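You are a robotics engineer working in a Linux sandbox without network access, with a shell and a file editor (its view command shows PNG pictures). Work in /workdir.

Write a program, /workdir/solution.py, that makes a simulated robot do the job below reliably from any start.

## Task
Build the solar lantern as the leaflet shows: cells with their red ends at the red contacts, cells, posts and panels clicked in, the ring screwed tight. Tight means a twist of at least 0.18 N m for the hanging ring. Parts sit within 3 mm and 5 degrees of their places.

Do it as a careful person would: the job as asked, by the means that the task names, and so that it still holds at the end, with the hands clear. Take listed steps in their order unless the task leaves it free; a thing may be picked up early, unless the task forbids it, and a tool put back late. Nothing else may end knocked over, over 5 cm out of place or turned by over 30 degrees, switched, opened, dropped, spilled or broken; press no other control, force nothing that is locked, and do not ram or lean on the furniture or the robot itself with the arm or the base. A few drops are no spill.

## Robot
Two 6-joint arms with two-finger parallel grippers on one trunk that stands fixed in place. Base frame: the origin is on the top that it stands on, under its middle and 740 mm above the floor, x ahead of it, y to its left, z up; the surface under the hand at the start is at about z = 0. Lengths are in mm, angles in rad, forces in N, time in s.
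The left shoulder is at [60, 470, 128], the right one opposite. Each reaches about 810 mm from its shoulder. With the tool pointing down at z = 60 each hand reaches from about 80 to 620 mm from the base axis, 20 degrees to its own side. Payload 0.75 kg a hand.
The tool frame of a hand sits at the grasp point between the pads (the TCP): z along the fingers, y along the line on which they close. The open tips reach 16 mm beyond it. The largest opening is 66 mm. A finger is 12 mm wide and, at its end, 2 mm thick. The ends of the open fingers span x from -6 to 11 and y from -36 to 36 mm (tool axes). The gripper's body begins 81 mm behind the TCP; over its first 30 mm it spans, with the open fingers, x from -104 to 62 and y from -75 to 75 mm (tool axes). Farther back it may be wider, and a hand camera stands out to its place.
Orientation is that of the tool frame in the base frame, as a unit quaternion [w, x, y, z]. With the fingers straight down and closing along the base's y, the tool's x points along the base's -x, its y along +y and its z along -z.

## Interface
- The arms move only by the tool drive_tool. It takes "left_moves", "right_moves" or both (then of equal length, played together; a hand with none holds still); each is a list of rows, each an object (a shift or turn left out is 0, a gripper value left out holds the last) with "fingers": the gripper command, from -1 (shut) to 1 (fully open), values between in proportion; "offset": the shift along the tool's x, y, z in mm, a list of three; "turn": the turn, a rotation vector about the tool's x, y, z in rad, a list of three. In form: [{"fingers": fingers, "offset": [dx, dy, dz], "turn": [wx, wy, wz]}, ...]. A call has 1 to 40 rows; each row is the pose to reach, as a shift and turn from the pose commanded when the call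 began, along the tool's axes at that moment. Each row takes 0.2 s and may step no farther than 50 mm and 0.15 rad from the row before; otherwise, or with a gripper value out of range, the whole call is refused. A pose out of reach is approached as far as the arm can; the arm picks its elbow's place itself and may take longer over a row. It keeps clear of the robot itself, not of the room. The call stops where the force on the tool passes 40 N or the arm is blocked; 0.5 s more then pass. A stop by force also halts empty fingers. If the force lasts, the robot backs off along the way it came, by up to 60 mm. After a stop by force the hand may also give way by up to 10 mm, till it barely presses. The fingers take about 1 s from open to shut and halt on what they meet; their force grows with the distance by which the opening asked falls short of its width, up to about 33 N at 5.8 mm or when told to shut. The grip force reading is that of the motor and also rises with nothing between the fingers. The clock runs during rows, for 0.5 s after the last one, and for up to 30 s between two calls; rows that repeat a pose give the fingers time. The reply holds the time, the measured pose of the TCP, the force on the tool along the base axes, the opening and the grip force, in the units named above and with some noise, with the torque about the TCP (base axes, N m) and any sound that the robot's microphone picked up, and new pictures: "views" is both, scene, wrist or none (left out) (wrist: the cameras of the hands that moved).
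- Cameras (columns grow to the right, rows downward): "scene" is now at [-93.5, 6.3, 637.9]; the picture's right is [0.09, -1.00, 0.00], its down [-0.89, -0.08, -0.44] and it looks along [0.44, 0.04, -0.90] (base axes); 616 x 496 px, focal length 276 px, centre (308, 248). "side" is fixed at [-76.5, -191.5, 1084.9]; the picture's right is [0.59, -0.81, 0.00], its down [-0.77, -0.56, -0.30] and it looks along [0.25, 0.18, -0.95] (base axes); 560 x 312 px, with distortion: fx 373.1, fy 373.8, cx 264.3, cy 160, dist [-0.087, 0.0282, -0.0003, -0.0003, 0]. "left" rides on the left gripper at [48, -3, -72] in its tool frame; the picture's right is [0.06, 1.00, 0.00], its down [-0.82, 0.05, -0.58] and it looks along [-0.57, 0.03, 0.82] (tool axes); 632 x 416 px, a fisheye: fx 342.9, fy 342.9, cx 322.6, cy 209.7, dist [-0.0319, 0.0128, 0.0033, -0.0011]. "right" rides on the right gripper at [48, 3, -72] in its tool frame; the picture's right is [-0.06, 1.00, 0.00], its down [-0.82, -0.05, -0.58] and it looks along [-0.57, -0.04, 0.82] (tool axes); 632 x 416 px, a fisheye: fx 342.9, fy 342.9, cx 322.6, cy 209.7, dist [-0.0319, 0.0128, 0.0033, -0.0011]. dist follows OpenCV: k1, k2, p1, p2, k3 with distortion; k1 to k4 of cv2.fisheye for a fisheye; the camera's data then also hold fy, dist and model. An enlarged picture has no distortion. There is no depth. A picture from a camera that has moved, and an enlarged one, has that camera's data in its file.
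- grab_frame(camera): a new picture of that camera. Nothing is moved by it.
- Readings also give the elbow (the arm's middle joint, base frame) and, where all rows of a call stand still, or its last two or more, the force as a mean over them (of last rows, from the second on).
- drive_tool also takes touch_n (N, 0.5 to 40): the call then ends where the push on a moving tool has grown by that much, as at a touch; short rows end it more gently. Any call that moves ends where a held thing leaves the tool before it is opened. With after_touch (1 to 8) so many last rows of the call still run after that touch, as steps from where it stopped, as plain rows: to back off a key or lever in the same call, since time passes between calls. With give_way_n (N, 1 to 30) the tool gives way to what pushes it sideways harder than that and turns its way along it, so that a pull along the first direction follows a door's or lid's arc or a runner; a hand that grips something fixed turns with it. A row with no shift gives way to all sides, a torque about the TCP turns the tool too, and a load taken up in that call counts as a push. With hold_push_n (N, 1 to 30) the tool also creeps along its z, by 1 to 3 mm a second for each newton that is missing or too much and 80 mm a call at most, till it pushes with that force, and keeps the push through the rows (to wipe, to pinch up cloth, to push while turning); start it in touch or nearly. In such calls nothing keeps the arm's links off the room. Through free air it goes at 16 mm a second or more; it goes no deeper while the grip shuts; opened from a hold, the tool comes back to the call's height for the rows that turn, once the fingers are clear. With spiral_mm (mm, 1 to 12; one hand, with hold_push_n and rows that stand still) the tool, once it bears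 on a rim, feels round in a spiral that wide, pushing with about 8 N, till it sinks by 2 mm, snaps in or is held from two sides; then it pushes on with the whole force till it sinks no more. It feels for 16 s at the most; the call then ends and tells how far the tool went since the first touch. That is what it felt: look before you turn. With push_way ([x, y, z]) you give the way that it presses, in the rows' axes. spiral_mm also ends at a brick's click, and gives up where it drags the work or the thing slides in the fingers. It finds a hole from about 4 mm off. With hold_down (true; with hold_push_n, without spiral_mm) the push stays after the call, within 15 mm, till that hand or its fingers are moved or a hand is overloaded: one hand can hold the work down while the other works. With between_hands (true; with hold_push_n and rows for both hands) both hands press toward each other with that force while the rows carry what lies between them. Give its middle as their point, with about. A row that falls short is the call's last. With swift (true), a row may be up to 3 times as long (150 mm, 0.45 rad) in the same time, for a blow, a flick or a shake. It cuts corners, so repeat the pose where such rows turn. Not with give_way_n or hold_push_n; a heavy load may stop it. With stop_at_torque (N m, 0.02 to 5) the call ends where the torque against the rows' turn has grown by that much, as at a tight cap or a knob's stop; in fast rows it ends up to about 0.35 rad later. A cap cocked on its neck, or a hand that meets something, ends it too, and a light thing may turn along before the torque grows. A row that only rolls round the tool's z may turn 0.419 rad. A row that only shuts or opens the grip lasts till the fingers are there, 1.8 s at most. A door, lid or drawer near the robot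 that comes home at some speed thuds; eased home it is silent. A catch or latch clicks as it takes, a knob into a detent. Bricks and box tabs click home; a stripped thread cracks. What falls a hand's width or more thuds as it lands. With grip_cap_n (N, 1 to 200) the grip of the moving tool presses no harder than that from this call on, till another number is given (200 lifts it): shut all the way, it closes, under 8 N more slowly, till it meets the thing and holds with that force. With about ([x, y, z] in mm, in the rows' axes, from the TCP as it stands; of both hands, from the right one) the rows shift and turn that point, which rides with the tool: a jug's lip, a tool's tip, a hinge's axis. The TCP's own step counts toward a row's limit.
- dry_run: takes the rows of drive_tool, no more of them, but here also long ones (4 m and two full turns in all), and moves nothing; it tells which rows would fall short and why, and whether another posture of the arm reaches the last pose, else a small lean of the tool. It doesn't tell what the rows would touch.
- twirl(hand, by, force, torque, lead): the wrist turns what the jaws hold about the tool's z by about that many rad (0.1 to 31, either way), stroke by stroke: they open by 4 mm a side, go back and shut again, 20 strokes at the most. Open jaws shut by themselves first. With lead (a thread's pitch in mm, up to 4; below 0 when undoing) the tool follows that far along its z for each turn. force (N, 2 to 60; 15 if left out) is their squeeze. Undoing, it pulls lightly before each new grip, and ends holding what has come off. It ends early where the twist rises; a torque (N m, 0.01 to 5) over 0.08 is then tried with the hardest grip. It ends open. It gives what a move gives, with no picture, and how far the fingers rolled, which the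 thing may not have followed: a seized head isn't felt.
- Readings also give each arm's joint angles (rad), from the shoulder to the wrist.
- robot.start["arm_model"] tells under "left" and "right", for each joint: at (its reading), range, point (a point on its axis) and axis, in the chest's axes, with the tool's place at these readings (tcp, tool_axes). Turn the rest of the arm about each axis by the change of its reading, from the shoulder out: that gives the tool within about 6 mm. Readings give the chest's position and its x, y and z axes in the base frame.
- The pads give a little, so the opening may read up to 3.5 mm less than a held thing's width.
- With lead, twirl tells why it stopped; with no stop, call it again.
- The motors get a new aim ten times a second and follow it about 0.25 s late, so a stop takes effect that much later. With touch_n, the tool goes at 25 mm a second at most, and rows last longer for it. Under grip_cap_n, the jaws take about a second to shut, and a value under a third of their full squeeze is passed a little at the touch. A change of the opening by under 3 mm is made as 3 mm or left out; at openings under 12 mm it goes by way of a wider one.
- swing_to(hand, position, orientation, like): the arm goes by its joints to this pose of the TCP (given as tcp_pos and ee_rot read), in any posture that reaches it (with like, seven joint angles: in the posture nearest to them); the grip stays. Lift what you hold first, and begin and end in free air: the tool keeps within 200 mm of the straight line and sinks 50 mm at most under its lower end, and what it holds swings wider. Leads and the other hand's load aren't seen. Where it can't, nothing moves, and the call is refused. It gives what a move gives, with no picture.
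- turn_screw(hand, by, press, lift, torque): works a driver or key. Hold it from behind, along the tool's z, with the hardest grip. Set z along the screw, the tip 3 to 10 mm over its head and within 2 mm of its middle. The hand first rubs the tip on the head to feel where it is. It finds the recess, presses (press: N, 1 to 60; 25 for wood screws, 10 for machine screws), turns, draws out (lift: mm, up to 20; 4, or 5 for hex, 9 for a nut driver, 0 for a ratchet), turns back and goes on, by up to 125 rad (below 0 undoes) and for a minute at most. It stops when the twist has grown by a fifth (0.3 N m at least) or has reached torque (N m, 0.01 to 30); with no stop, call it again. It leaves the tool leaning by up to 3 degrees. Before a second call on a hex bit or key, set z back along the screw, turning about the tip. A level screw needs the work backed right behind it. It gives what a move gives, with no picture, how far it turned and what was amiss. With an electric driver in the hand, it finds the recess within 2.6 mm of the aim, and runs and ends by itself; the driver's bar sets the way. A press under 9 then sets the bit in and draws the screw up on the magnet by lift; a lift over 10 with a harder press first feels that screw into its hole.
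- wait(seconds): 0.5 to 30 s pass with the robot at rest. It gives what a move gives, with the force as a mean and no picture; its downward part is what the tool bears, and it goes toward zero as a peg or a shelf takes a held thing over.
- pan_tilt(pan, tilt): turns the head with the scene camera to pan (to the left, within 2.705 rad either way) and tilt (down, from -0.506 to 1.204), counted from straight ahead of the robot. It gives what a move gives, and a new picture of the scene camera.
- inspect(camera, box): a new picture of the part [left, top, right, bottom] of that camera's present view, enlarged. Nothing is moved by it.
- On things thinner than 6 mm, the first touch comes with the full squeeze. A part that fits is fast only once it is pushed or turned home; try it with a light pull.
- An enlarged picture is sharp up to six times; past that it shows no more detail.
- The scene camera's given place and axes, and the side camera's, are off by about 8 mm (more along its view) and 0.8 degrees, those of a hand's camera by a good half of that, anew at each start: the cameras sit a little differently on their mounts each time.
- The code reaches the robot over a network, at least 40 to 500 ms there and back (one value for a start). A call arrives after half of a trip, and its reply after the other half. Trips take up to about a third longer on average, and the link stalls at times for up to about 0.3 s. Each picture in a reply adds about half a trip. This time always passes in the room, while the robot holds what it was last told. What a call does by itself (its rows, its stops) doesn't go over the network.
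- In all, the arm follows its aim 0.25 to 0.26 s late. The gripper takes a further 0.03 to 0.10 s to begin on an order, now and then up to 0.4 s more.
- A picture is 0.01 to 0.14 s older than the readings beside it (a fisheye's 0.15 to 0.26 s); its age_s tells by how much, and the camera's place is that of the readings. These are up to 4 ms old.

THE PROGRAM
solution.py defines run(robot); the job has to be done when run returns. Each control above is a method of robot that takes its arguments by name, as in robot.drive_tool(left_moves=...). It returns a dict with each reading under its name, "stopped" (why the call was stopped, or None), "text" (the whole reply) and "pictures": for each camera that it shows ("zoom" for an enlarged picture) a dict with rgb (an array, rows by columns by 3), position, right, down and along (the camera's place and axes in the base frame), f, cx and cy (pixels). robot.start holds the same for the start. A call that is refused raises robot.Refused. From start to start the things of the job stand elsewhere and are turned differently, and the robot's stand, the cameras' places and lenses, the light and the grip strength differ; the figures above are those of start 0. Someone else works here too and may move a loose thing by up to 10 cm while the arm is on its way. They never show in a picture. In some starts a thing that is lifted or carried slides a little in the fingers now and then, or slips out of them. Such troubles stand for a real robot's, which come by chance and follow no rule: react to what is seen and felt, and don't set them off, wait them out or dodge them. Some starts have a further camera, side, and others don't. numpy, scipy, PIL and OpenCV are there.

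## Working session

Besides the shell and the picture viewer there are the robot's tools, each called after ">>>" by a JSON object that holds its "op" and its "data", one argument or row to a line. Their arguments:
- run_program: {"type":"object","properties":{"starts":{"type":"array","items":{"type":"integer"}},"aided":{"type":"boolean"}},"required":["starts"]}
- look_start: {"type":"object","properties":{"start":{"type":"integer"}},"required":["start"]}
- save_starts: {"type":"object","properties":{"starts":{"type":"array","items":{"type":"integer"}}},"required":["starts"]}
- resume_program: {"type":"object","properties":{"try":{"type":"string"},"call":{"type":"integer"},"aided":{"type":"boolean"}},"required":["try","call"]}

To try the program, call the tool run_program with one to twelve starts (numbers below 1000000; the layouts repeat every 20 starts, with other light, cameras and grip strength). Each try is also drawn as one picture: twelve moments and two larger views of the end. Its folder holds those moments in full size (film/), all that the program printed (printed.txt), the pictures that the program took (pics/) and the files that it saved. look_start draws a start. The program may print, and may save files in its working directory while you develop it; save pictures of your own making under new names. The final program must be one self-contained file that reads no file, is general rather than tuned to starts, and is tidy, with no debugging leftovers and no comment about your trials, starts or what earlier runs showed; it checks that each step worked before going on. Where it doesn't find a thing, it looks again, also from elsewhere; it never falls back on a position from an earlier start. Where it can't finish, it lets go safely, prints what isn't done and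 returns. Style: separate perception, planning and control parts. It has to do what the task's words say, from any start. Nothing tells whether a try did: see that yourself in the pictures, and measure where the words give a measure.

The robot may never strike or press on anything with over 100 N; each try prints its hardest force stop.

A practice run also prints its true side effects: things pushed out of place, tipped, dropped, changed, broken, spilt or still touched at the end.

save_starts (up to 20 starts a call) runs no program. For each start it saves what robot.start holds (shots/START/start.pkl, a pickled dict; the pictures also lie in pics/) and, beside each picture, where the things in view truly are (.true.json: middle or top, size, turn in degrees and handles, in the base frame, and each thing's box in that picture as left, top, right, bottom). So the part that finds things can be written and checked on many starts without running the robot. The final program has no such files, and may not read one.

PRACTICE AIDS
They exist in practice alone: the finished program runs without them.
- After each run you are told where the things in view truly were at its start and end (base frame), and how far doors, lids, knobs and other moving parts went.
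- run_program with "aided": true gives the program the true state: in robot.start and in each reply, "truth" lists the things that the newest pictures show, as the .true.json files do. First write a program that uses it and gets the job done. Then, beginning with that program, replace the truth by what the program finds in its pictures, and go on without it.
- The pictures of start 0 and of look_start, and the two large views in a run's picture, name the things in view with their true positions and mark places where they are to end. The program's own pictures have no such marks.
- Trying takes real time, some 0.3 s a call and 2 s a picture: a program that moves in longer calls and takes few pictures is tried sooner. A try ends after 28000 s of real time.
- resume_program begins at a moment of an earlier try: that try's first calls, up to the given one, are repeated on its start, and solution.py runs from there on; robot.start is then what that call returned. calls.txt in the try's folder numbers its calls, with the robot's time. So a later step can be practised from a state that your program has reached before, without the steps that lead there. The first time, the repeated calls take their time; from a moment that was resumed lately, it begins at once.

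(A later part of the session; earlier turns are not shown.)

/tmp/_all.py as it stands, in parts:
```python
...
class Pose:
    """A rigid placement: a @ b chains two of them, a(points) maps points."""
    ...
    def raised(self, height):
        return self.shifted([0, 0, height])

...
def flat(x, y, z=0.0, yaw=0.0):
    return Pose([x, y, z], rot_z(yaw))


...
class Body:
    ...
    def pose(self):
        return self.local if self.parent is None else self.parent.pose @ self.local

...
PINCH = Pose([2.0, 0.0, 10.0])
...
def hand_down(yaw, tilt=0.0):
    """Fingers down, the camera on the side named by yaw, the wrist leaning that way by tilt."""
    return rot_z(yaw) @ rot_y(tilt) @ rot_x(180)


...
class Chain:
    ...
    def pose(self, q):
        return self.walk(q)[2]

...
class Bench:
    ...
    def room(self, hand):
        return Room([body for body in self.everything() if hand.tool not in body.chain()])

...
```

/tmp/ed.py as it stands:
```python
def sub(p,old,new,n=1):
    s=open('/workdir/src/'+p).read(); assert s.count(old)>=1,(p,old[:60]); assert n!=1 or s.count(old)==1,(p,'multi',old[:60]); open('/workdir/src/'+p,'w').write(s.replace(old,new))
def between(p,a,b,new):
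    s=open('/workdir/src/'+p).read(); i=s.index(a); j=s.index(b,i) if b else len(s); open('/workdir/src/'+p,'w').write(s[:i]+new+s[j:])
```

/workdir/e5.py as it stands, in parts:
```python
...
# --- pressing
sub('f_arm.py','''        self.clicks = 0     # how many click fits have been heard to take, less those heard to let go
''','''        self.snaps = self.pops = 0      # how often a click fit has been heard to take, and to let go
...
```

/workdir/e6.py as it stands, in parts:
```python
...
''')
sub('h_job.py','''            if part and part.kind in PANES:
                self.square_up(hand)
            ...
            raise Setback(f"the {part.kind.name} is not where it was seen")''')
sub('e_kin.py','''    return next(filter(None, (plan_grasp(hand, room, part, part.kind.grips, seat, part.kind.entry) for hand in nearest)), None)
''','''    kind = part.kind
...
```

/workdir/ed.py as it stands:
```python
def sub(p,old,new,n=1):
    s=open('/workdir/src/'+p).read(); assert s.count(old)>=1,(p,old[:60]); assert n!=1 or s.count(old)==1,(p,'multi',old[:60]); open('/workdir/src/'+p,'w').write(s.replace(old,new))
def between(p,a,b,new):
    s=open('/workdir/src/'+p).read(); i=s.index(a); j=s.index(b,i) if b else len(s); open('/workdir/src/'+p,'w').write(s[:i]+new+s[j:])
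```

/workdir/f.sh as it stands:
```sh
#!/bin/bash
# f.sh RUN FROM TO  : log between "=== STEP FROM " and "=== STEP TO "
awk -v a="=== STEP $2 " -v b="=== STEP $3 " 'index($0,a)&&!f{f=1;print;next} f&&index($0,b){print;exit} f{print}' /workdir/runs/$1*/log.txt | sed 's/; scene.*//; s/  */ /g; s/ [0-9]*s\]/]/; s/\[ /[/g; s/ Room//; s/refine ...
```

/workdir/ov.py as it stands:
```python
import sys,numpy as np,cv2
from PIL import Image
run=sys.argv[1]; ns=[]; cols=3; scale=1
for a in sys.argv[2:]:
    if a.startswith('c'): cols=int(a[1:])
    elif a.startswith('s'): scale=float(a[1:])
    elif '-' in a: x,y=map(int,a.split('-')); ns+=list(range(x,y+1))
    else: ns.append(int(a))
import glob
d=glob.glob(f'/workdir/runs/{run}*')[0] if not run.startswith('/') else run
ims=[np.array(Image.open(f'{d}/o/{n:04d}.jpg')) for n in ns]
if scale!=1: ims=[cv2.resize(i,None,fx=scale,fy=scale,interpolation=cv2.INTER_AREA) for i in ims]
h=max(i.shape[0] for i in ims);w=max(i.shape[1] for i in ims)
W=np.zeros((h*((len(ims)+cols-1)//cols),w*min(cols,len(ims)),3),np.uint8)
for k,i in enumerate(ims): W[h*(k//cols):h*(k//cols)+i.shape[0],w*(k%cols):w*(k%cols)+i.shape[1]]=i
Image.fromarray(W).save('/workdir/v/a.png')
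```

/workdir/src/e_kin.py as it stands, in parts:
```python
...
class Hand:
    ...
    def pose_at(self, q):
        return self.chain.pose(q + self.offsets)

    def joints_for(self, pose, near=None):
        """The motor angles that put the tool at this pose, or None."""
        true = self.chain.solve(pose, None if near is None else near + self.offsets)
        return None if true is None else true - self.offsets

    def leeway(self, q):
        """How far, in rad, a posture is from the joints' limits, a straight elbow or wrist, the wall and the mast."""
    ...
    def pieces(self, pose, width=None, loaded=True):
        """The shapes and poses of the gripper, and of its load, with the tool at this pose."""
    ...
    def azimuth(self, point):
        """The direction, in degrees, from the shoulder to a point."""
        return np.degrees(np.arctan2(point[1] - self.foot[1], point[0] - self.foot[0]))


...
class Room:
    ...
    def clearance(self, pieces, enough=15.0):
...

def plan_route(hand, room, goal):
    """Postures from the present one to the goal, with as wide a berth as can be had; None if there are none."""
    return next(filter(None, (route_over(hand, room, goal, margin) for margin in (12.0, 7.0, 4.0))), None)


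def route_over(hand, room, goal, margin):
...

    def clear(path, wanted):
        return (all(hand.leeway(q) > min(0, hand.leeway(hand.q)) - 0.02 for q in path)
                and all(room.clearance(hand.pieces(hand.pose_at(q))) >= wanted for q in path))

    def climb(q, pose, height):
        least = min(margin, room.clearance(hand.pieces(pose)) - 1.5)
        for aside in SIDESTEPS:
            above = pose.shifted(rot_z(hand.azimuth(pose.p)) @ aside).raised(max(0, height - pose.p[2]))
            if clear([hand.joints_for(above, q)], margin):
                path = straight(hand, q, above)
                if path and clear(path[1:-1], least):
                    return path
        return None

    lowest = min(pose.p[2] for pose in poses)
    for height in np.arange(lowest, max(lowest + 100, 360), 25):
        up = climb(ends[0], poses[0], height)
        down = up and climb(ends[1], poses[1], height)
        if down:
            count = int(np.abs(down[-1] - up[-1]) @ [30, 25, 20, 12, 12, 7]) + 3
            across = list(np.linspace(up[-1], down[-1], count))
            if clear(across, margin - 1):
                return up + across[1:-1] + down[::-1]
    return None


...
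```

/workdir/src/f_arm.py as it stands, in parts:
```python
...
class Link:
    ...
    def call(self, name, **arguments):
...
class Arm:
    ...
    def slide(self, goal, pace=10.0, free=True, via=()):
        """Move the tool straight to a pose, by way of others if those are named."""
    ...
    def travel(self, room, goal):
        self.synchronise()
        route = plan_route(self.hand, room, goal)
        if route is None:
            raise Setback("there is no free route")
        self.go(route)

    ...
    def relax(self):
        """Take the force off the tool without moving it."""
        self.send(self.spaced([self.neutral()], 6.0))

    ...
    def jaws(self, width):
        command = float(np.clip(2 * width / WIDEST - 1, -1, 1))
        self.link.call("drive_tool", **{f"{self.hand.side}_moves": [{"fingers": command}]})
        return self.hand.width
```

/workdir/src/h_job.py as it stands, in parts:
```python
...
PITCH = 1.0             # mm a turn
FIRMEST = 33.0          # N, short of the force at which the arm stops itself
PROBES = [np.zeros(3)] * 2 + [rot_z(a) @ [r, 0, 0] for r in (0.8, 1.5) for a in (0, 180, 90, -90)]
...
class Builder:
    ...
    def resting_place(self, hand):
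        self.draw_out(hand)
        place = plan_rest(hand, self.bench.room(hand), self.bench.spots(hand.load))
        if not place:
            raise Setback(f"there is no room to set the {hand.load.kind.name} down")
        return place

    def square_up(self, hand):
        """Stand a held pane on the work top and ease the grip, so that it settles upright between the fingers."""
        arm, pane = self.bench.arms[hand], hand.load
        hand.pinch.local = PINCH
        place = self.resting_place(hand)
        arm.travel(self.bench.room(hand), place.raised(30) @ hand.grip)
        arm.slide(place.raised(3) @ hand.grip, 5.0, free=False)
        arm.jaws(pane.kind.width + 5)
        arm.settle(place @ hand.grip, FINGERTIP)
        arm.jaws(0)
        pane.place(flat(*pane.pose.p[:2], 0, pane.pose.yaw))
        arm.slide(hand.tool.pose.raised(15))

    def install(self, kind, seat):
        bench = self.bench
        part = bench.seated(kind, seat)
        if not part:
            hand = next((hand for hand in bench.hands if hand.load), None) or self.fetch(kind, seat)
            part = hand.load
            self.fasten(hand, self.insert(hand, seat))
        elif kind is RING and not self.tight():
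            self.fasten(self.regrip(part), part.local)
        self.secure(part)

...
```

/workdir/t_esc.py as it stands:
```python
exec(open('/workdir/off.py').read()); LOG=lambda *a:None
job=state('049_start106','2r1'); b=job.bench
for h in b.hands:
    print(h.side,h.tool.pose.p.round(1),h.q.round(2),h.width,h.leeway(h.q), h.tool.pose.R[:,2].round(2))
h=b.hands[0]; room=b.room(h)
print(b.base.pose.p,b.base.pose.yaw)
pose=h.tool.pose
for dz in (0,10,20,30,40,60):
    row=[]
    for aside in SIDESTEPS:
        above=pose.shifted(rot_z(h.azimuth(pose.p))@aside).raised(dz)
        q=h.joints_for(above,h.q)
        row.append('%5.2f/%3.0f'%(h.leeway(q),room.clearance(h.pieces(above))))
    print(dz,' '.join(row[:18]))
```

```bash
cd /workdir && cp -r src src_bak_049 && cat > /tmp/p.py <<'EOF'
from ed import *
sub('e_kin.py','''    def clear(path, wanted):
        return (all(hand.leeway(q) > min(0, hand.leeway(hand.q)) - 0.02 for q in path)
                and all(room.clearance(hand.pieces(hand.pose_at(q))) >= wanted for q in path))

    def climb(q, pose, height):''','''    def clear(path, wanted):
        return passable(hand, room, path, wanted)

    def climb(q, pose, height):''')
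sub('e_kin.py','''            count = int(np.abs(down[-1] - up[-1]) @ [30, 25, 20, 12, 12, 7]) + 3
            across = list(np.linspace(up[-1], down[-1], count))
            if clear(across, margin - 1):
                return up + across[1:-1] + down[::-1]
    return None
''','''            across = by_joints(up[-1], down[-1])
            if clear(across, margin - 1):
                return up + across[1:-1] + down[::-1]
    return None


def plan_escape(hand, room, goal):
    """A route for a hand that can't climb straight from where it is: it first swings a little way by its joints."""
    least = min(7.0, room.clearance(hand.pieces(hand.tool.pose)) - 1.5)
    steps = np.random.default_rng(0).normal([0, -0.1, 0, 0, 0, 0], [0.08, 0.1, 0.15, 0.12, 0.2, 0.2], (300, 6))
    hops = (by_joints(hand.q, hand.q + step) for step in sorted(steps, key=lambda step: -hand.pose_at(hand.q + step).p[2]))
    for hop in itertools.islice((hop for hop in hops if passable(hand, room, hop[1:], least)), 6):
        ghost = copy.copy(hand)
        ghost.q = hop[-1]
        onward = plan_route(ghost, room, goal)
        if onward:
            return hop + onward[1:]
    return None
''')
sub('e_kin.py','''def plan_route(hand, room, goal):''','''def by_joints(start, end):
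    """Postures between two others."""
    return list(np.linspace(start, end, int(np.abs(end - start) @ [30, 25, 20, 12, 12, 7]) + 3))


def passable(hand, room, path, margin):
    return (all(hand.leeway(q) > min(0, hand.leeway(hand.q)) - 0.02 for q in path)
            and all(room.clearance(hand.pieces(hand.pose_at(q))) >= margin for q in path))


def plan_route(hand, room, goal):''')
sub('e_kin.py','''    def clear(path, wanted):
        return passable(hand, room, path, wanted)

''','')
sub('e_kin.py','if clear([hand.joints_for(above, q)], margin):','if passable(hand, room, [hand.joints_for(above, q)], margin):')
sub('e_kin.py','if path and clear(path[1:-1], least):','if path and passable(hand, room, path[1:-1], least):')
sub('e_kin.py','if clear(across, margin - 1):','if passable(hand, room, across, margin - 1):')
sub('f_arm.py','route = plan_route(self.hand, room, goal)\n','route = plan_route(self.hand, room, goal) or plan_escape(self.hand, room, goal)\n')
EOF
python3 /tmp/p.py; cat build.py | head -40; python3 build.py z_dev.py x_job.py; cat >> t_esc.py <<'EOF'
import time
place = h.foot * [0, 0.9, 0] + [340, 0, 240]; goal=Pose(place, hand_down(h.azimuth(place) + 180))
t=time.time(); r=plan_route(h,room,goal); print(r is None,time.time()-t)
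t=time.time(); r=plan_escape(h,room,goal); print(r is None,time.time()-t)
for q in r[:22]:
    p=h.pose_at(q); print(p.p.round(0),round(p.lean),round(room.clearance(h.pieces(p)),1),round(h.leeway(q),2))
EOF
python3 t_esc.py | tail -24
```

```text
import glob,sys,base64,zlib,re,pickletools
src=''.join(open(f).read() for f in sorted(glob.glob('/workdir/src/[a-y]_*.py')))
for extra in sys.argv[1:]:
    if '=' in extra: src+='\n'+extra+'\n'
    elif ':' in extra:
        run,step=extra.split(':'); d=glob.glob(f'/workdir/runs/{run}*')[0]
        src+='\nSTATE='+repr(base64.b85encode(zlib.compress(open(f'{d}/state{step}.pkl','rb').read())))+'\n'
        print(d,[l for l in open(d+'/log.txt') if f'=== STEP {step} ' in l or 'end call' in l])
    else: src+='\n\n'+open('/workdir/'+extra).read()
open('/workdir/solution.py','w').write(src)
compile(src,'solution.py','exec'); print(len(src.splitlines()),'lines')
2793 lines
True 4.706060171127319
False 0.18320274353027344
[193. -14.  64.] 154 13.5 0.03
[193. -18.  71.] 156 12.4 0.03
[193. -23.  79.] 158 15.0 0.03
[194. -27.  87.] 160 15.0 0.03
[194. -32.  95.] 162 15.0 0.03
[195. -36. 104.] 164 15.0 0.03
[195. -40. 112.] 166 15.0 0.02
[195. -45. 121.] 168 15.0 0.02
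[195. -48. 130.] 170 15.0 0.02
[195. -52. 139.] 171 15.0 0.02
[196. -56. 149.] 173 15.0 0.02
[196. -59. 159.] 174 15.0 0.02
[196. -63. 168.] 174 15.0 0.02
[195. -66. 178.] 174 15.0 0.02
[195. -69. 189.] 173 15.0 0.01
[195. -72. 199.] 172 15.0 0.01
[195. -74. 210.] 170 15.0 0.01
[195. -77. 221.] 168 15.0 0.01
[195. -77. 221.] 168 15.0 0.01
[201. -73. 222.] 168 15.0 0.02
[207. -70. 223.] 169 15.0 0.02
[213. -66. 225.] 169 15.0 0.02
```

```bash
cd /workdir && cat z_dev.py | head -150; W=170 ./f.sh 049_start101 9 10 'XXXX' | head -90
```

```text
import pickle,io,os,time,base64,zlib,traceback,types
from PIL import Image
np.set_printoptions(precision=2,suppress=True,linewidth=220)
class DEV: quiet=0; calls=0; n=0; depth=0; link=None; truth=None; snaps=True; t0=time.time(); keep=False
def LOG(*a):
    t=DEV.link.reply.get('clock',0) if DEV.link else 0
    with open('log.txt','a') as f: print(f'[{DEV.calls} {t:.0f}s]'+' '*DEV.depth,*a,file=f)
def tw(t): return ' '.join(f'{x:.1f}' for x in t[:3])+' |'+' '.join(f'{x:.1f}' for x in np.degrees(t[3:6]))
def ps(p): return f'({p.p[0]:.1f},{p.p[1]:.1f},{p.p[2]:.1f} y{p.yaw:.1f} l{p.lean:.1f})'
def nm(b):
    if hasattr(b,'kind'): return b.kind.name
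    for h in (DEV.link.hands if DEV.link else []):
        if b is h.tool: return h.side+'.tool'
        if b is h.camera: return h.side+'.cam'
        if b is h.pinch: return 'pinch'
        if b in h.fingers: return 'finger'
    return 'scene' if b.shape is None else 'body'
def SNAP(view,bodies,others,label=''):
    DEV.n+=1
    if not DEV.snaps: return DEV.n
    os.makedirs('o',exist_ok=True)
    im=np.clip(view.rgb,0,255).astype(np.uint8).copy()
    for b in bodies:
        o=Outline(view,b,others,5)
        if not len(o): continue
        o.search(3); w=o.match(1.4)[1]
        for p,x in zip(o.pixels,w): cv2.circle(im,(int(p[0]*16),int(p[1]*16)),14,(0,0,255) if x>.5 else (255,0,255),-1,cv2.LINE_AA,4)
    cv2.putText(im,f'{DEV.n} c{DEV.calls} {label}',(4,18),0,.6,(255,128,0),2)
    Image.fromarray(im).save(f'o/{DEV.n:04d}.jpg',quality=88); return DEV.n
def report(fit,sights,what):
    ns=[SNAP(v,bs,fit.others,what) for v,bs in sights[-2:]]
    bodies=list(dict.fromkeys(b for _,bs in sights for b in bs))
    sup=', '.join(f'{nm(b)} {fit.support([b])[0]:.2f}/{fit.support([b])[1]:.0f}' for b in bodies)
    LOG(what,ns,sup,';','; '.join(f'{nm(n)} {tw(d)}' for n,d in zip(fit.nodes,fit.drift().reshape(-1,6))))
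def hush(fn,after=None):
    def w(*a,**k):
        DEV.quiet+=1
        try: r=fn(*a,**k)
        finally: DEV.quiet-=1
        if after and not DEV.quiet: after(r,*a,**k)
        return r
    return w
Fit.refine=hush(Fit.refine,lambda r,s,sights,*a,**k:report(s,sights,'refine'))
Fit.acquire=hush(Fit.acquire,lambda r,s,v,bs,*a,**k:report(s,[(v,bs)],'acquire'))
find_parts=hush(find_parts,lambda r,vs,kinds,others,*a,**k:LOG('found',len(r),'of',len(kinds),[SNAP(v,r,others+r,'find') for v in vs],'; '.join(nm(p)+ps(p.pose) for p in r)))
_call=Link.call
def call(self,name,**k):
    DEV.link=self; r=_call(self,name,**k); DEV.calls+=1
    if r.get('truth'): DEV.truth=r['truth']
    extra=[l for l in r['text'].split('\n') if l and not l.startswith(('left_','right_','chest','head','clock','taken')) and 'joints allow' not in l and 'cy of its own' not in l]
    if r.get('stopped') or extra: LOG('CALL',name,r.get('stopped'),extra)
    return r
Link.call=call
def fmt(x):
    if isinstance(x,Pose): return ps(x)
    if isinstance(x,Body): return nm(x)
    if isinstance(x,Hand): return x.side
    if isinstance(x,Kind): return x.name
    if isinstance(x,(float,np.floating)): return f'{x:.2f}'
    if isinstance(x,(list,tuple)): return '['+','.join(fmt(y) for y in x[:6])+']'
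    if isinstance(x,(np.ndarray,int,str,bool,np.bool_)) or x is None: return str(x)
    return type(x).__name__
def trace(cls,name,after=None):
    fn=getattr(cls,name)
    def w(self,*a,**k):
        head=' '.join([name,*[fmt(x) for x in a if not isinstance(x,np.ndarray)]])
        if cls is not Arm: LOG('>',head)
        DEV.depth+=1
        try: r=fn(self,*a,**k)
        except Setback as e: LOG('!',name,e); raise
        finally: DEV.depth-=1
        x=after(self,r,*a,**k) if after else None
        if r is not None or x: LOG('<',head if cls is Arm else name,'' if r is None else fmt(r),x or '')
        return r
    setattr(cls,name,w)
def _persist(o):
    if isinstance(o,type) and globals().get(o.__name__) is o and o.__module__==Pose.__module__: return ('g',o.__name__)
    if isinstance(o,Kind): return ('g',next(n for n,v in globals().items() if v is o))
    if isinstance(o,Shape):
        for n,v in globals().items():
            if isinstance(v,Kind) and v.shape is o: return ('s',n)
    if DEV.link and o is DEV.link.robot: return ('r',)
def SAVE(name,obj):
    with open(name,'wb') as f:
        p=pickle.Pickler(f); p.persistent_id=_persist; p.dump(obj)
def LOAD(data,robot=None):
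    u=pickle.Unpickler(io.BytesIO(data)); u.persistent_load=lambda i: robot if i[0]=='r' else globals()[i[1]] if i[0]=='g' else globals()[i[1]].shape
    return u.load()
def _slim(self):
    rgb=np.clip(self.rgb if getattr(self,'keep',0) else self.rgb[:8,:8],0,255).astype(np.uint8); f=io.BytesIO(); Image.fromarray(rgb).save(f,'JPEG',quality=97,subsampling=0)
    return dict(vars(self),gradients={},halved=None,smooth=None,rgb=f.getvalue())
def _fat(self,d):
    vars(self).update(d); self.rgb=np.array(Image.open(io.BytesIO(self.rgb)) if isinstance(self.rgb,bytes) else self.rgb).astype(np.float32); self.smooth=cv2.GaussianBlur(self.rgb,(0,0),0.7)
View.__getstate__=_slim; View.__setstate__=_fat
Link.__getstate__=lambda s: dict(vars(s),reply={k:v for k,v in s.reply.items() if k!='pictures'})
def TRUTH(parts):
    T=DEV.truth or []; T=T['things'] if isinstance(T,dict) else T; out=[]
    for p in parts:
        c=[x for x in T if p.kind.name.split()[-1].lower() in x['name'].lower()]
        if c:
            x=min(c,key=lambda x:np.linalg.norm(p.centre-x['centre'])); out.append(f"{nm(p)} {p.centre-x['centre']} y{wrap(p.pose.yaw-x['yaw'],p.kind.period or 1):.1f}")
    LOG('truth:','; '.join(out))
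def _st(s):
    h=s.hand; r=s.link.reply; x=f"F{np.array(r[h.side+'_force'])} w{h.width:.1f}"
    return x+(f' load{ps(DEV.bench.base.pose.inv()@h.load.pose)}' if h.load and DEV.bench.base and DEV.bench.base is not h.load and abs(h.load.pose.p[1])<140 else '')
def _miss(s,goal): return 'miss '+str(s.hand.tool.pose.p-goal.p)+str(np.degrees(rotvec(s.hand.tool.pose.R@goal.R.T)))+' '+_st(s)
trace(Arm,'travel',lambda s,r,room,goal:_miss(s,goal))
trace(Arm,'slide',lambda s,r,goal,*a,**k:_miss(s,goal))
trace(Arm,'dip',lambda s,r,goal,point,h:f'miss {s.hand.tool.pose(point)-goal(point)} droop{s.droop[3:5]*1e3} '+_st(s))
for n in('press','relax','roll'): trace(Arm,n,lambda s,r,*a,**k:_st(s))
for n in list(vars(Builder)):
    if not n.startswith('_') and n not in ('build','rise','tight','clicks_due','draw_out','stand_lantern','over','height'): trace(Builder,n)
for n in ('examine','locate','check_grip','check_pane','find_lantern','survey','search'): trace(Bench,n)
_solve=Calibration.solve
def solve(s):
    r=_solve(s); DEV.cal=r; return r
Calibration.solve=solve
confirm=hush(confirm,lambda r,v,p,*a,**k:LOG('confirm',nm(p),f'{r:.2f}'))
_track=Bench.track; _merit=Fit.merit
def merit(s,view):
    DEV.sups.append((s,s.support(view=view),s.drift()[:6])); return _merit(s,view)
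DEV.sups=[]; Fit.merit=merit
def KEEP(name,bench,views,*a):
    os.makedirs('k',exist_ok=True)
    for v in views: v.keep=True
    SAVE(f'k/{DEV.calls:04d}_{name}.pkl',(bench,*a))
    for v in views: v.keep=False
def track(s,views,bodies,frame,*a,**k):
    KEEP('track_'+nm(bodies[0]).split()[-1],s,views,views,bodies,frame,*a)
    before=frame.local; DEV.sups=[]; DEV.quiet+=1
    try: r=_track(s,views,bodies,frame,*a,**k)
    finally: DEV.quiet-=1
    hs={}
    for f,c,d in DEV.sups: hs.setdefault(f,[]).append(f'{c[0]:.2f}/{c[1]:.0f}')
    LOG('track',nm(bodies[0]),[SNAP(v,bodies,s.everything(),'track') for v in views],' | '.join(' '.join(h) for h in hs.values()),'WIDE' if r!=DEV.sups[0][1][0] else '','=>',tw(before.twist_to(frame.local)))
    return r
Bench.track=track
_fl=Bench.fit_lantern
def fit_lantern(s,sights,play,free):
    if free or any(h.load and h.load.kind in PANES for h in s.hands): KEEP('sight',s,[v for v,_ in sights],sights,play,free)
    return _fl(s,sights,play,free)
Bench.fit_lantern=fit_lantern

_find=find_parts  # KEEP_find
def find_parts(views,kinds,others,*a,**k):
    if k.get('astray') and kinds: KEEP('find',DEV.bench,views,views,kinds,others)
    return _find(views,kinds,others,*a,**k)

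_me=match_ends
def match_ends(view,pane,frame):
[487] === STEP 9 call 487 real 992 setbacks 0
[487] > install wide pane (0.0,36.0,39.0 y0.0 l0.0)
[487] > fetch wide pane (0.0,36.0,39.0 y0.0 l0.0)
[487] > take wide pane Grasp
[487] > grasp wide pane Grasp
[488] < travel (212.6,346.5,137.9 y92.5 l175.8) miss [0.24 -0.88 -0.83][-0.03 0.14 0.05] F[2.6 -4.8 2.3] w37.0
[489] > locate left wide pane
[492] track wide pane [171, 172] 0.99/201 1.00/162 => -2.2 1.7 0.8 |-1.1 0.1 -0.0
[492] < locate 2.91 
[494] < slide (207.7,343.0,113.9 y92.4 l176.5) miss [0.74 0.21 0. ][0.16 0.07 0.07] F[1. 0.8 3.8] w15.4
[495] < slide (207.0,341.9,94.0 y92.4 l176.5) miss [-0.52 0.43 0.46][-0.02 0.1 -0.01] F[0.8 -1.8 3.4] w15.4
[497] < slide (206.5,342.5,118.5 y92.3 l176.4) miss [0.44 0.14 -0.45][-0.14 0.05 -0. ] F[0.2 -0.5 -3.4] w1.8
[497] < fetch left 
[497] > insert left (0.0,36.0,39.0 y0.0 l0.0)
[498] < travel (238.9,40.4,225.2 y102.6 l177.0) miss [-0.46 0.82 0.62][-0.06 -0.22 -0.03] F[-3.4 9.7 -4.2] w1.8 load(-0.8,36.2,139.6 y180.0 l0.2)
[498] > enter left (-0.0,36.0,39.0 y180.0 l0.0)
[498] > size_up left (-0.0,36.0,39.0 y180.0 l0.0)
[499] > check_pane left
[501] R [173] wide pane 0.86/164 ; pinch -0.0 -0.4 -0.0 |-0.2 0.0 0.4
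[501] ends -1.7 0.0 -1.0 |0.0 0.2 0.0
[501] R [174] wide pane 0.80/146 ; pinch 0.0 -0.1 0.0 |-0.1 -0.0 0.0
[502] < travel (239.1,42.3,224.1 y103.0 l176.8) miss [-0.02 0.4 1.24][0.1 -0.27 0.03] F[4.5 -10.7 3.8] w1.8 load(-0.5,36.7,140.2 y-180.0 l0.3)
[505] R [175, 176] deck 0.79/228, post 0.83/323, post 0.91/181, post 0.92/273, post 0.90/136, wide pane 0.07/11 ; base -0.7 0.3 -0.1 |0.0 0.2 0.1
[506] < slide (238.7,44.5,220.2 y103.1 l175.7) miss [-0.11 -0.36 0.4 ][-0.1 -0.03 0.09] F[4.3 -11.9 3.2] w1.8 load(0.0,35.9,135.4 y-179.9 l1.4)
[507] < dip (239.4,42.6,209.4 y103.1 l177.0) 7 miss [-1.04 0.27 6.45]  F[-2.8 5. -2.1] w1.8 load(-0.9,35.1,130.4 y179.7 l0.7)
[510] R [177, 178] deck 0.77/219, post 0.81/336, post 0.92/164, post 0.90/245, post 0.89/141, wide pane 0.19/31 ; base -0.0 -0.3 0.1 |-0.0 0.2 -0.0
[511] < dip (239.3,42.6,209.6 y103.1 l177.0) 3.50 miss [0.74 0.04 4.97]  F[-0.2 1.8 1.6] w1.8 load(-0.2,36.7,129.0 y179.9 l0.8)
[512] < dip (239.3,42.6,209.6 y103.1 l177.0) -4.50 miss [0.71 -0.96 3.88]  F[-1.2 3.7 7.4] w1.8 load(0.7,36.4,127.9 y-179.8 l0.7)
[513] < dip (239.3,42.6,209.6 y103.1 l177.0) -7 miss [0.28 -2.37 2.16]  F[-2. 4.2 6.5] w1.8 load(2.0,35.7,126.2 y179.7 l0.6)
[514] < slide (239.4,41.1,224.5 y102.8 l176.4) miss [-0.09 -0.29 -4.57][0.41 0.18 -0.06] F[-2.5 7.2 -4. ] w1.8 load(1.6,35.4,134.4 y179.7 l0.2)
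[514] < enter False 
[514] > enter left (-0.0,36.0,39.0 y180.0 l0.0)
[514] > size_up left (-0.0,36.0,39.0 y180.0 l0.0)
[515] > check_pane left
[517] R [179] wide pane 0.84/149 ; pinch -0.0 -0.0 0.0 |-0.1 0.0 0.4
[517] ends -1.0 0.0 0.0 |0.0 0.0 -0.0
[517] R [180] wide pane 0.84/145 ; pinch 0.0 -0.0 0.0 |-0.0 -0.0 0.0
[518] < travel (239.1,43.6,224.5 y103.5 l177.0) miss [0.37 0.02 -0.53][-0.11 -0.23 0.03] F[4.7 -8.5 2.1] w1.8 load(-0.1,36.6,138.5 y-180.0 l0.3)
[521] R [181, 182] deck 0.78/225, post 0.67/236, post 0.92/166, post 0.85/174, post 0.90/133, wide pane 0.06/9 ; base -0.1 -0.1 0.1 |-0.0 0.2 0.1
[522] < slide (238.2,45.7,220.3 y103.6 l175.6) miss [-0.48 0.37 0.43][0.03 -0.09 -0.1 ] F[4. -11.6 3.5] w1.8 load(-0.9,35.7,135.4 y179.9 l1.3)
[523] < dip (239.0,43.8,209.5 y103.6 l176.9) 7 miss [-0.54 0.29 7.41]  F[0.2 2. 0.8] w1.8 load(-0.7,35.5,131.4 y-180.0 l0.9)
[526] R [183, 184] deck 0.75/216, post 0.75/316, post 0.90/161, post 0.92/254, post 0.88/138, wide pane 0.10/17 ; base -0.3 0.1 0.2 |0.0 0.2 0.0
[527] < dip (238.9,44.0,209.6 y103.7 l177.0) 3.50 miss [-0.14 0.13 2.76]  F[-2.3 4.4 0. ] w1.8 load(-0.5,35.9,126.8 y179.8 l0.4)
[528] < dip (238.9,44.0,209.6 y103.7 l177.0) -4.50 miss [-0. -0.1 2.53]  F[-1.1 6.6 5.9] w1.8 load(-0.3,36.0,126.5 y179.8 l0.2)
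[529] < dip (238.9,44.0,209.6 y103.7 l177.0) -7 miss [0.38 -0.7 2.25]  F[-0.5 3. 7.7] w1.8 load(0.4,36.3,126.2 y-180.0 l0.3)
[530] < slide (239.1,43.7,224.6 y103.7 l176.7) miss [0.11 0.01 -2.37][0.17 0.06 -0.02] F[-3.4 7.8 -4.7] w1.8 load(0.1,36.3,136.6 y-180.0 l0.1)
[530] < enter False 
[530] > enter left (-0.0,36.0,39.0 y180.0 l0.0)
[530] > size_up left (-0.0,36.0,39.0 y180.0 l0.0)
[531] > check_pane left
[533] R [185] wide pane 0.80/138 ; pinch -0.0 -0.0 0.0 |0.2 0.0 0.1
[533] ends -0.5 -0.0 -0.5 |0.0 0.0 0.0
[533] R [186] wide pane 0.80/134 ; pinch -0.0 -0.1 -0.0 |-0.0 0.0 -0.0
[534] < travel (238.9,44.5,224.1 y103.7 l177.0) miss [-0.92 0.42 -0.1 ][-0.13 0.05 -0.01] F[3.9 -9.4 1.3] w1.8 load(-0.9,35.1,138.9 y180.0 l0.1)
[537] R [187, 188] deck 0.76/227, post 0.76/314, post 0.92/181, post 0.93/250, post 0.86/133, wide pane 0.03/5 ; base -0.0 0.3 0.1 |0.0 0.2 0.2
[538] < slide (239.0,46.6,219.8 y104.0 l175.7) miss [0.99 0.03 0.41][0.02 0.08 0.2 ] F[5.3 -11. 3.8] w1.8 load(-0.1,37.8,135.4 y-179.8 l1.3)
[539] < dip (239.8,44.8,209.0 y104.0 l177.0) 7 miss [-0.24 1.01 6.64]  F[-3.2 4.7 -0.8] w1.8 load(-1.2,36.8,130.6 y180.0 l0.6)
[542] R [189, 190] deck 0.77/230, post 0.65/230, post 0.92/160, post 0.87/172, post 0.88/142, wide pane 0.07/12 ; base -0.1 -0.2 0.0 |-0.0 0.2 0.0
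[543] < dip (239.8,44.9,208.9 y104.0 l177.0) 3.50 miss [-0.4 0.68 4.09]  F[-2.1 1.8 0.9] w1.8 load(-0.9,36.5,128.1 y180.0 l0.3)
[544] < dip (239.8,44.9,208.9 y104.0 l177.0) -4.50 miss [-0.12 -0.05 2.58]  F[-1.6 6.1 6.8] w1.8 load(-0.1,36.6,126.6 y180.0 l0.3)
[545] < dip (239.8,44.9,208.9 y104.0 l177.0) -7 miss [0.67 -1.74 1.55]  F[-1.2 4.4 5.7] w1.8 load(1.7,37.0,125.6 y180.0 l0.2)
[546] < slide (240.6,43.4,223.9 y104.0 l176.8) miss [0.11 -0.19 -0.37][0.23 0.09 -0.05] F[-4. 8.1 -5.6] w1.8 load(1.5,37.0,138.6 y179.9 l0.2)
[546] < enter False 
[546] ! insert the wide pane doesn't enter
[546] ! install the wide pane doesn't enter
[546] === STEP 9r1 call 546
[546] > recover
[546] > square_up left
[546] > resting_place left
[546] < resting_place (90.0,-80.0,0.0 y103.9 l0.0) 
[547] < travel (88.2,-72.9,115.5 y103.9 l177.0) miss [-2.6 0.94 -2.62][0.17 0.03 0.05] F[-0.4 1.6 1.7] w1.8 load(76.2,-138.9,26.6 y-179.0 l0.1)
[548] < slide (88.2,-72.9,88.5 y103.9 l177.0) 5.00 miss [-2.56 0.84 11.94][-0.44 0.12 -0.37] F[-1.4 -1.1 16.8] w1.8 load(77.2,-139.3,14.3 y-179.5 l0.7)
[550] < slide (88.2,-72.9,85.5 y103.9 l177.0) miss [0.87 1.08 -3.25][0.33 -0.2 -0.2 ] F[1.1 -1.6 0.9] w7.6 load(76.8,-135.2,-4.0 y-179.3 l0.3)
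[551] < slide (88.2,-72.9,85.5 y103.9 l177.0) miss [0.88 0.17 2.28][-0.06 -0.21 0.09] F[0.6 -0.1 -4.8] w7.6 load(78.2,-135.4,1.6 y-179.0 l0.4)
[552] < slide (88.2,-72.9,85.5 y103.9 l177.0) miss [-0.31 0.15 -1.92][0.28 0.14 -0.1 ] F[0.3 4.7 1.3] w7.6 load(77.4,-137.0,-2.7 y-179.2 l0.1)
[554] ! slide the wide pane slipped out of the fingers
[554] ! square_up the wide pane slipped out of the fingers
[554] ! recover the wide pane slipped out of the fingers
[554] === STEP 9r2 call 554
[554] > recover
[554] > withdraw left
[556] < slide (87.4,-72.3,132.2 y103.9 l177.2) miss [0.33 0.15 3.78][-0.58 -0.03 0.04] F[0.7 -5.1 -2.6] w6.0
[557] < travel (340.0,423.1,240.0 y170.5 l180.0) miss [-0.36 -0.03 -0.91][0.05 0.37 -0.35] F[6.4 -0.4 3. ] w6.0
[557] > withdraw right
[557] > find_lantern
[558] track deck [191] 0.87/727 | 0.88/728 | 0.88/728 => -0.4 0.2 0.2 |-0.1 0.0 0.1
[558] > survey
[561] confirm roof 0.75
[561] confirm wide pane 0.95
[561] confirm narrow pane 0.96
```

```bash
cd /workdir && python3 ov.py 049_start101 171 173 175 176 c4 s0.75; tail -20 z_dev.py; cat x_pd.py; ls runs/049_start101/k | head -80 | tr '\n' ' '
```

```text
    finally: DEV.quiet-=1
    hs={}
    for f,c,d in DEV.sups: hs.setdefault(f,[]).append(f'{c[0]:.2f}/{c[1]:.0f}')
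    LOG('track',nm(bodies[0]),[SNAP(v,bodies,s.everything(),'track') for v in views],' | '.join(' '.join(h) for h in hs.values()),'WIDE' if r!=DEV.sups[0][1][0] else '','=>',tw(before.twist_to(frame.local)))
    return r
Bench.track=track
_fl=Bench.fit_lantern
def fit_lantern(s,sights,play,free):
    if free or any(h.load and h.load.kind in PANES for h in s.hands): KEEP('sight',s,[v for v,_ in sights],sights,play,free)
    return _fl(s,sights,play,free)
Bench.fit_lantern=fit_lantern

_find=find_parts  # KEEP_find
def find_parts(views,kinds,others,*a,**k):
    if k.get('astray') and kinds: KEEP('find',DEV.bench,views,views,kinds,others)
    return _find(views,kinds,others,*a,**k)

_me=match_ends
def match_ends(view,pane,frame):
    KEEP('ends',DEV.bench,[view],view,pane,frame); b=frame.local; _me(view,pane,frame); LOG('ends',tw(b.twist_to(frame.local)))
DROPS=(random.choice([0,1]),4,random.choice([10,11,11,12,12])); ROWS=(4,19)
_search=Bench.search
def search(b,kind):
    if kind not in PANES: return _search(b,kind)
    T=DEV.truth or []; T=T['things'] if isinstance(T,dict) else T
    c=[x for x in T if kind.name.split()[0] in x['name'] and x['tilt']>5]
    LOG('PANE',c)
    p=np.array(c[0]['centre'],float) if c else b.lost[kind]
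    vs=[b.scene.view(p+circle(70,0))]
    h=b.nearest_hand(p)
    if b.peer_at(h,p): vs.append(b.look(h))
    for v in vs: SNAP(v,[],[],'pane')
    KEEP('flat',b,vs,vs,c)
    raise Stop
Bench.search=search
0100_track_base.pkl 0121_track_cell.pkl 0129_track_cell.pkl 0133_track_cell.pkl 0136_sight.pkl 0163_track_cell.pkl 0173_track_cell.pkl 0177_track_cell.pkl 0180_sight.pkl 0204_track_deck.pkl 0212_track_deck.pkl 0217_track_deck.pkl 0220_sight.pkl 0236_track_deck.pkl 0252_track_column.pkl 0260_track_column.pkl 0264_track_column.pkl 0267_sight.pkl 0291_track_cone.pkl 0299_track_cone.pkl 0303_track_cone.pkl 0306_sight.pkl 0330_track_post.pkl 0338_track_post.pkl 0342_track_post.pkl 0345_sight.pkl 0370_track_post.pkl 0378_track_post.pkl 0382_track_post.pkl 0385_sight.pkl 0412_track_post.pkl 0420_track_post.pkl 0424_track_post.pkl 0427_sight.pkl 0452_track_post.pkl 0460_track_post.pkl 0464_track_post.pkl 0467_sight.pkl 0492_track_pane.pkl 0501_ends.pkl 0505_sight.pkl 0510_sight.pkl 0517_ends.pkl 0521_sight.pkl 0526_sight.pkl 0533_ends.pkl 0537_sight.pkl 0542_sight.pkl 0558_track_deck.pkl 0562_find.pkl 0568_track_pane.pkl 0577_ends.pkl 0581_sight.pkl 0586_sight.pkl 0597_sight.pkl 0607_find.pkl 0611_find.pkl 0615_find.pkl 0619_find.pkl 0623_find.pkl 0628_find.pkl 0632_find.pkl 0636_find.pkl 0640_find.pkl 0644_find.pkl 0648_find.pkl 0650_track_deck.pkl 0653_find.pkl 0660_find.pkl 0664_find.pkl 0668_find.pkl 0672_find.pkl 0676_find.pkl 0681_find.pkl 0685_find.pkl 0689_find.pkl 0693_find.pkl 0697_find.pkl 0701_find.pkl 0703_track_deck.pkl 
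```

View /workdir/v/a.png

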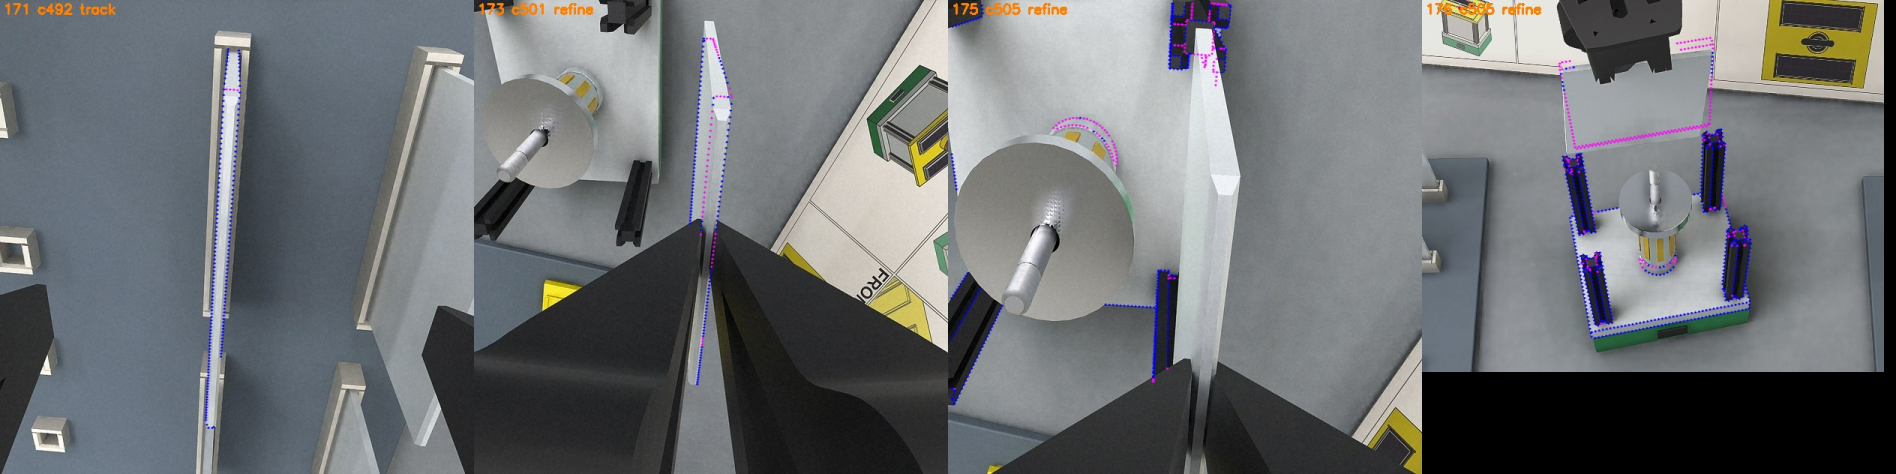

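```bash
cd /workdir && cat > /tmp/p.py <<'EOF'
from ed import *
between('h_job.py','    def square_up(self, hand):','    def install(self','''    def square_up(self, hand):
        """Press a held pane on the work top in a light grip, so that it slides back upright between the fingers."""
        arm, pane = self.bench.arms[hand], hand.load
        hand.pinch.local = PINCH
        place = self.resting_place(hand)
        arm.travel(self.bench.room(hand), place.raised(30) @ hand.grip)
        arm.slide(place.raised(16) @ hand.grip, 5.0)
        try:
            arm.squeeze(LIGHT_GRIP)
            for depth in (2, 5, 8, 11, 14):
                arm.slide(place.raised(-depth) @ hand.grip, 3.0, free=False)
                if pane.pose.p[2] < 0:
                    break
            arm.relax()
        finally:
            arm.squeeze(FULL_GRIP)
        pane.place(flat(*pane.pose.p[:2], 0, pane.pose.yaw))
        arm.slide(hand.tool.pose.raised(15))

''')
sub('h_job.py','FIRMEST = 33.0 ','LIGHT_GRIP, FULL_GRIP = 3.0, 200.0      # N\nFIRMEST = 33.0 ')
sub('f_arm.py','''        return self.hand.width
''','''        return self.hand.width

    def squeeze(self, force):
        """Keep the jaws shut, from now on with no more than this force."""
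        self.link.call("drive_tool", **{f"{self.hand.side}_moves": [{"fingers": -1.0}] * 3}, grip_cap_n=force)
''')
EOF
python3 /tmp/p.py; cat ed.py; python3 build.py z_dev.py x_job.py STOP=10 049_start101:9r1; cat x_job.py
```

```text
def sub(p,old,new,n=1):
    s=open('/workdir/src/'+p).read(); assert s.count(old)>=1,(p,old[:60]); assert n!=1 or s.count(old)==1,(p,'multi',old[:60]); open('/workdir/src/'+p,'w').write(s.replace(old,new))
def between(p,a,b,new):
    s=open('/workdir/src/'+p).read(); i=s.index(a); j=s.index(b,i) if b else len(s); open('/workdir/src/'+p,'w').write(s[:i]+new+s[j:])
/workdir/runs/049_start101 ['[546 909s] === STEP 9r1 call 546\n', '[1127 2240s] end call 1127 real 2145\n']
2808 lines
def TT(*names):
    T=DEV.truth or []; T=T['things'] if isinstance(T,dict) else T; B=[x for x in T if 'base' in x['name']]
    if not B: return
    B=flat(*B[0]['centre'][:2],0,B[0]['yaw']); f=lambda x:B.inv()(x['centre'])[:2]
    LOG('TRUE base',ps(B),'; '.join(f"{x['name']} {f(x).round(0)} z{x['foot_top_z'][0]} y{wrap(x['yaw']-B.yaw):.0f} t{x['tilt']}" for x in T if names[0] in x['name'] and np.abs(f(x)).max()<60))
STATE=None; STOP=18
class Stop(Exception): pass
_install,_recover,_prepare=Builder.install,Builder.recover,Bench.prepare
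def install(job,kind,seat):
    if not job.setbacks: SAVE(f'state{job.done}.pkl',(job,DEV.calls))
    if job.done>=STOP: raise Stop
    LOG('=== STEP',job.done,'call',DEV.calls,'real',round(time.time()-DEV.t0),'setbacks',job.setbacks)
    _install(job,kind,seat); LOG('clicks',job.bench.link.clicks); TT(kind.name.split()[-1].lower())
def recover(job):
    SAVE(f'state{job.done}r{job.setbacks}.pkl',(job,DEV.calls)); LOG(f'=== STEP {job.done}r{job.setbacks} call',DEV.calls); _recover(job)
def prepare(b,n):
    try: _prepare(b,n)
    finally: LOG('cal',getattr(DEV,'cal',None))
    TRUTH(b.parts)
Builder.install,Builder.recover,Bench.prepare=install,recover,prepare
def run(robot):
    if STATE: job,DEV.calls=LOAD(zlib.decompress(base64.b85decode(STATE)),robot); DEV.bench=job.bench; DEV.link=job.bench.link
    else: DEV.bench=Bench(robot); job=Builder(DEV.bench)
    try:
        job.build(); job.finish(); job.bench.scene.view(corners_of(job.bench.lantern())); TT('')
    except Stop: pass
    except Exception: LOG(traceback.format_exc()); print(traceback.format_exc()[-400:])
    print('done',job.done,'unheard',job.unheard); LOG('end call',DEV.calls,'real',round(time.time()-DEV.t0))
```

>>> {"op": "resume_program", "data": {
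  "try": "049_start101",
  "call": 546,
  "aided": true
}}

```text
start 101: the program ran to its end; ended at 1263 s after 142 calls; force stops 0; side effects: none; picture: runs/050_start101/film.png
truly, at the start (base frame, mm): lantern base middle [227.0, -4.0, 80.0], turned -77.0 degrees; lantern deck middle [105.0, -210.0, 22.0], turned -90.0 degrees; led column middle [255.0, -330.0, 36.0], turned -90.0 degrees; mirror cone middle [195.0, -330.0, 15.0], turned -90.0 degrees; wide frosted pane middle [201.0, 335.0, 50.0], turned -88.0 degrees; narrow frosted pane middle [205.0, 225.0, 50.0], turned -88.0 degrees; wide frosted pane middle [261.0, 337.0, 50.0], turned -88.0 degrees; narrow frosted pane middle [265.0, 227.0, 50.0], turned -88.0 degrees; lantern roof middle [230.0, -210.0, 20.0], turned -90.0 degrees; red seal middle [130.0, -330.0, 12.0], turned -90.0 degrees; lantern cell middle [39.0, 328.0, 20.0], turned -88.0 degrees; lantern cell middle [44.0, 218.0, 20.0], turned -88.0 degrees; corner post middle [118.0, 351.0, 55.0], turned -88.0 degrees; corner post middle [120.0, 301.0, 55.0], turned -88.0 degrees; corner post middle [122.0, 251.0, 55.0], turned -88.0 degrees; corner post middle [124.0, 202.0, 55.0], turned -88.0 degrees
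truly, at the end (base frame, mm): lantern base middle [198.0, 26.0, 80.0], turned -77.0 degrees; lantern deck middle [199.0, 26.0, 38.0], turned 104.0 degrees; led column middle [199.0, 25.0, 80.0], turned 149.0 degrees; mirror cone middle [199.0, 25.0, 115.0], turned 164.0 degrees; wide frosted pane middle [117.0, -26.0, 2.0], turned -77.0 degrees; narrow frosted pane middle [205.0, 225.0, 50.0], turned -88.0 degrees; wide frosted pane middle [261.0, 337.0, 50.0], turned -88.0 degrees; narrow frosted pane middle [265.0, 227.0, 50.0], turned -88.0 degrees; lantern roof middle [230.0, -210.0, 20.0], turned -90.0 degrees; red seal middle [130.0, -330.0, 12.0], turned -90.0 degrees; lantern cell middle [178.0, 21.0, 16.0], turned -77.0 degrees; lantern cell middle [219.0, 31.0, 15.0], turned -78.0 degrees; corner post middle [153.0, 63.0, 78.0], turned -77.0 degrees; corner post middle [223.0, 80.0, 79.0], turned -76.0 degrees; corner post middle [175.0, -27.0, 78.0], turned -167.0 degrees; corner post middle [245.0, -10.0, 79.0], turned -80.0 degrees
Step 10: the wide pane sticks.
Step 10: the wide pane is not seen in the fingers.
Step 10: the wide pane is not seen in the fingers.
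Step 10: the wide pane is not seen in the fingers.
Step 10: the wide pane sticks.
Step 10: the wide pane is not seen in the fingers.
Step 10: the wide pane is not seen in the fingers.
Step 10: the wide pane is not seen in the fingers.
Step 10: the wide pane is not seen in the fingers.
done 9 unheard 0
```

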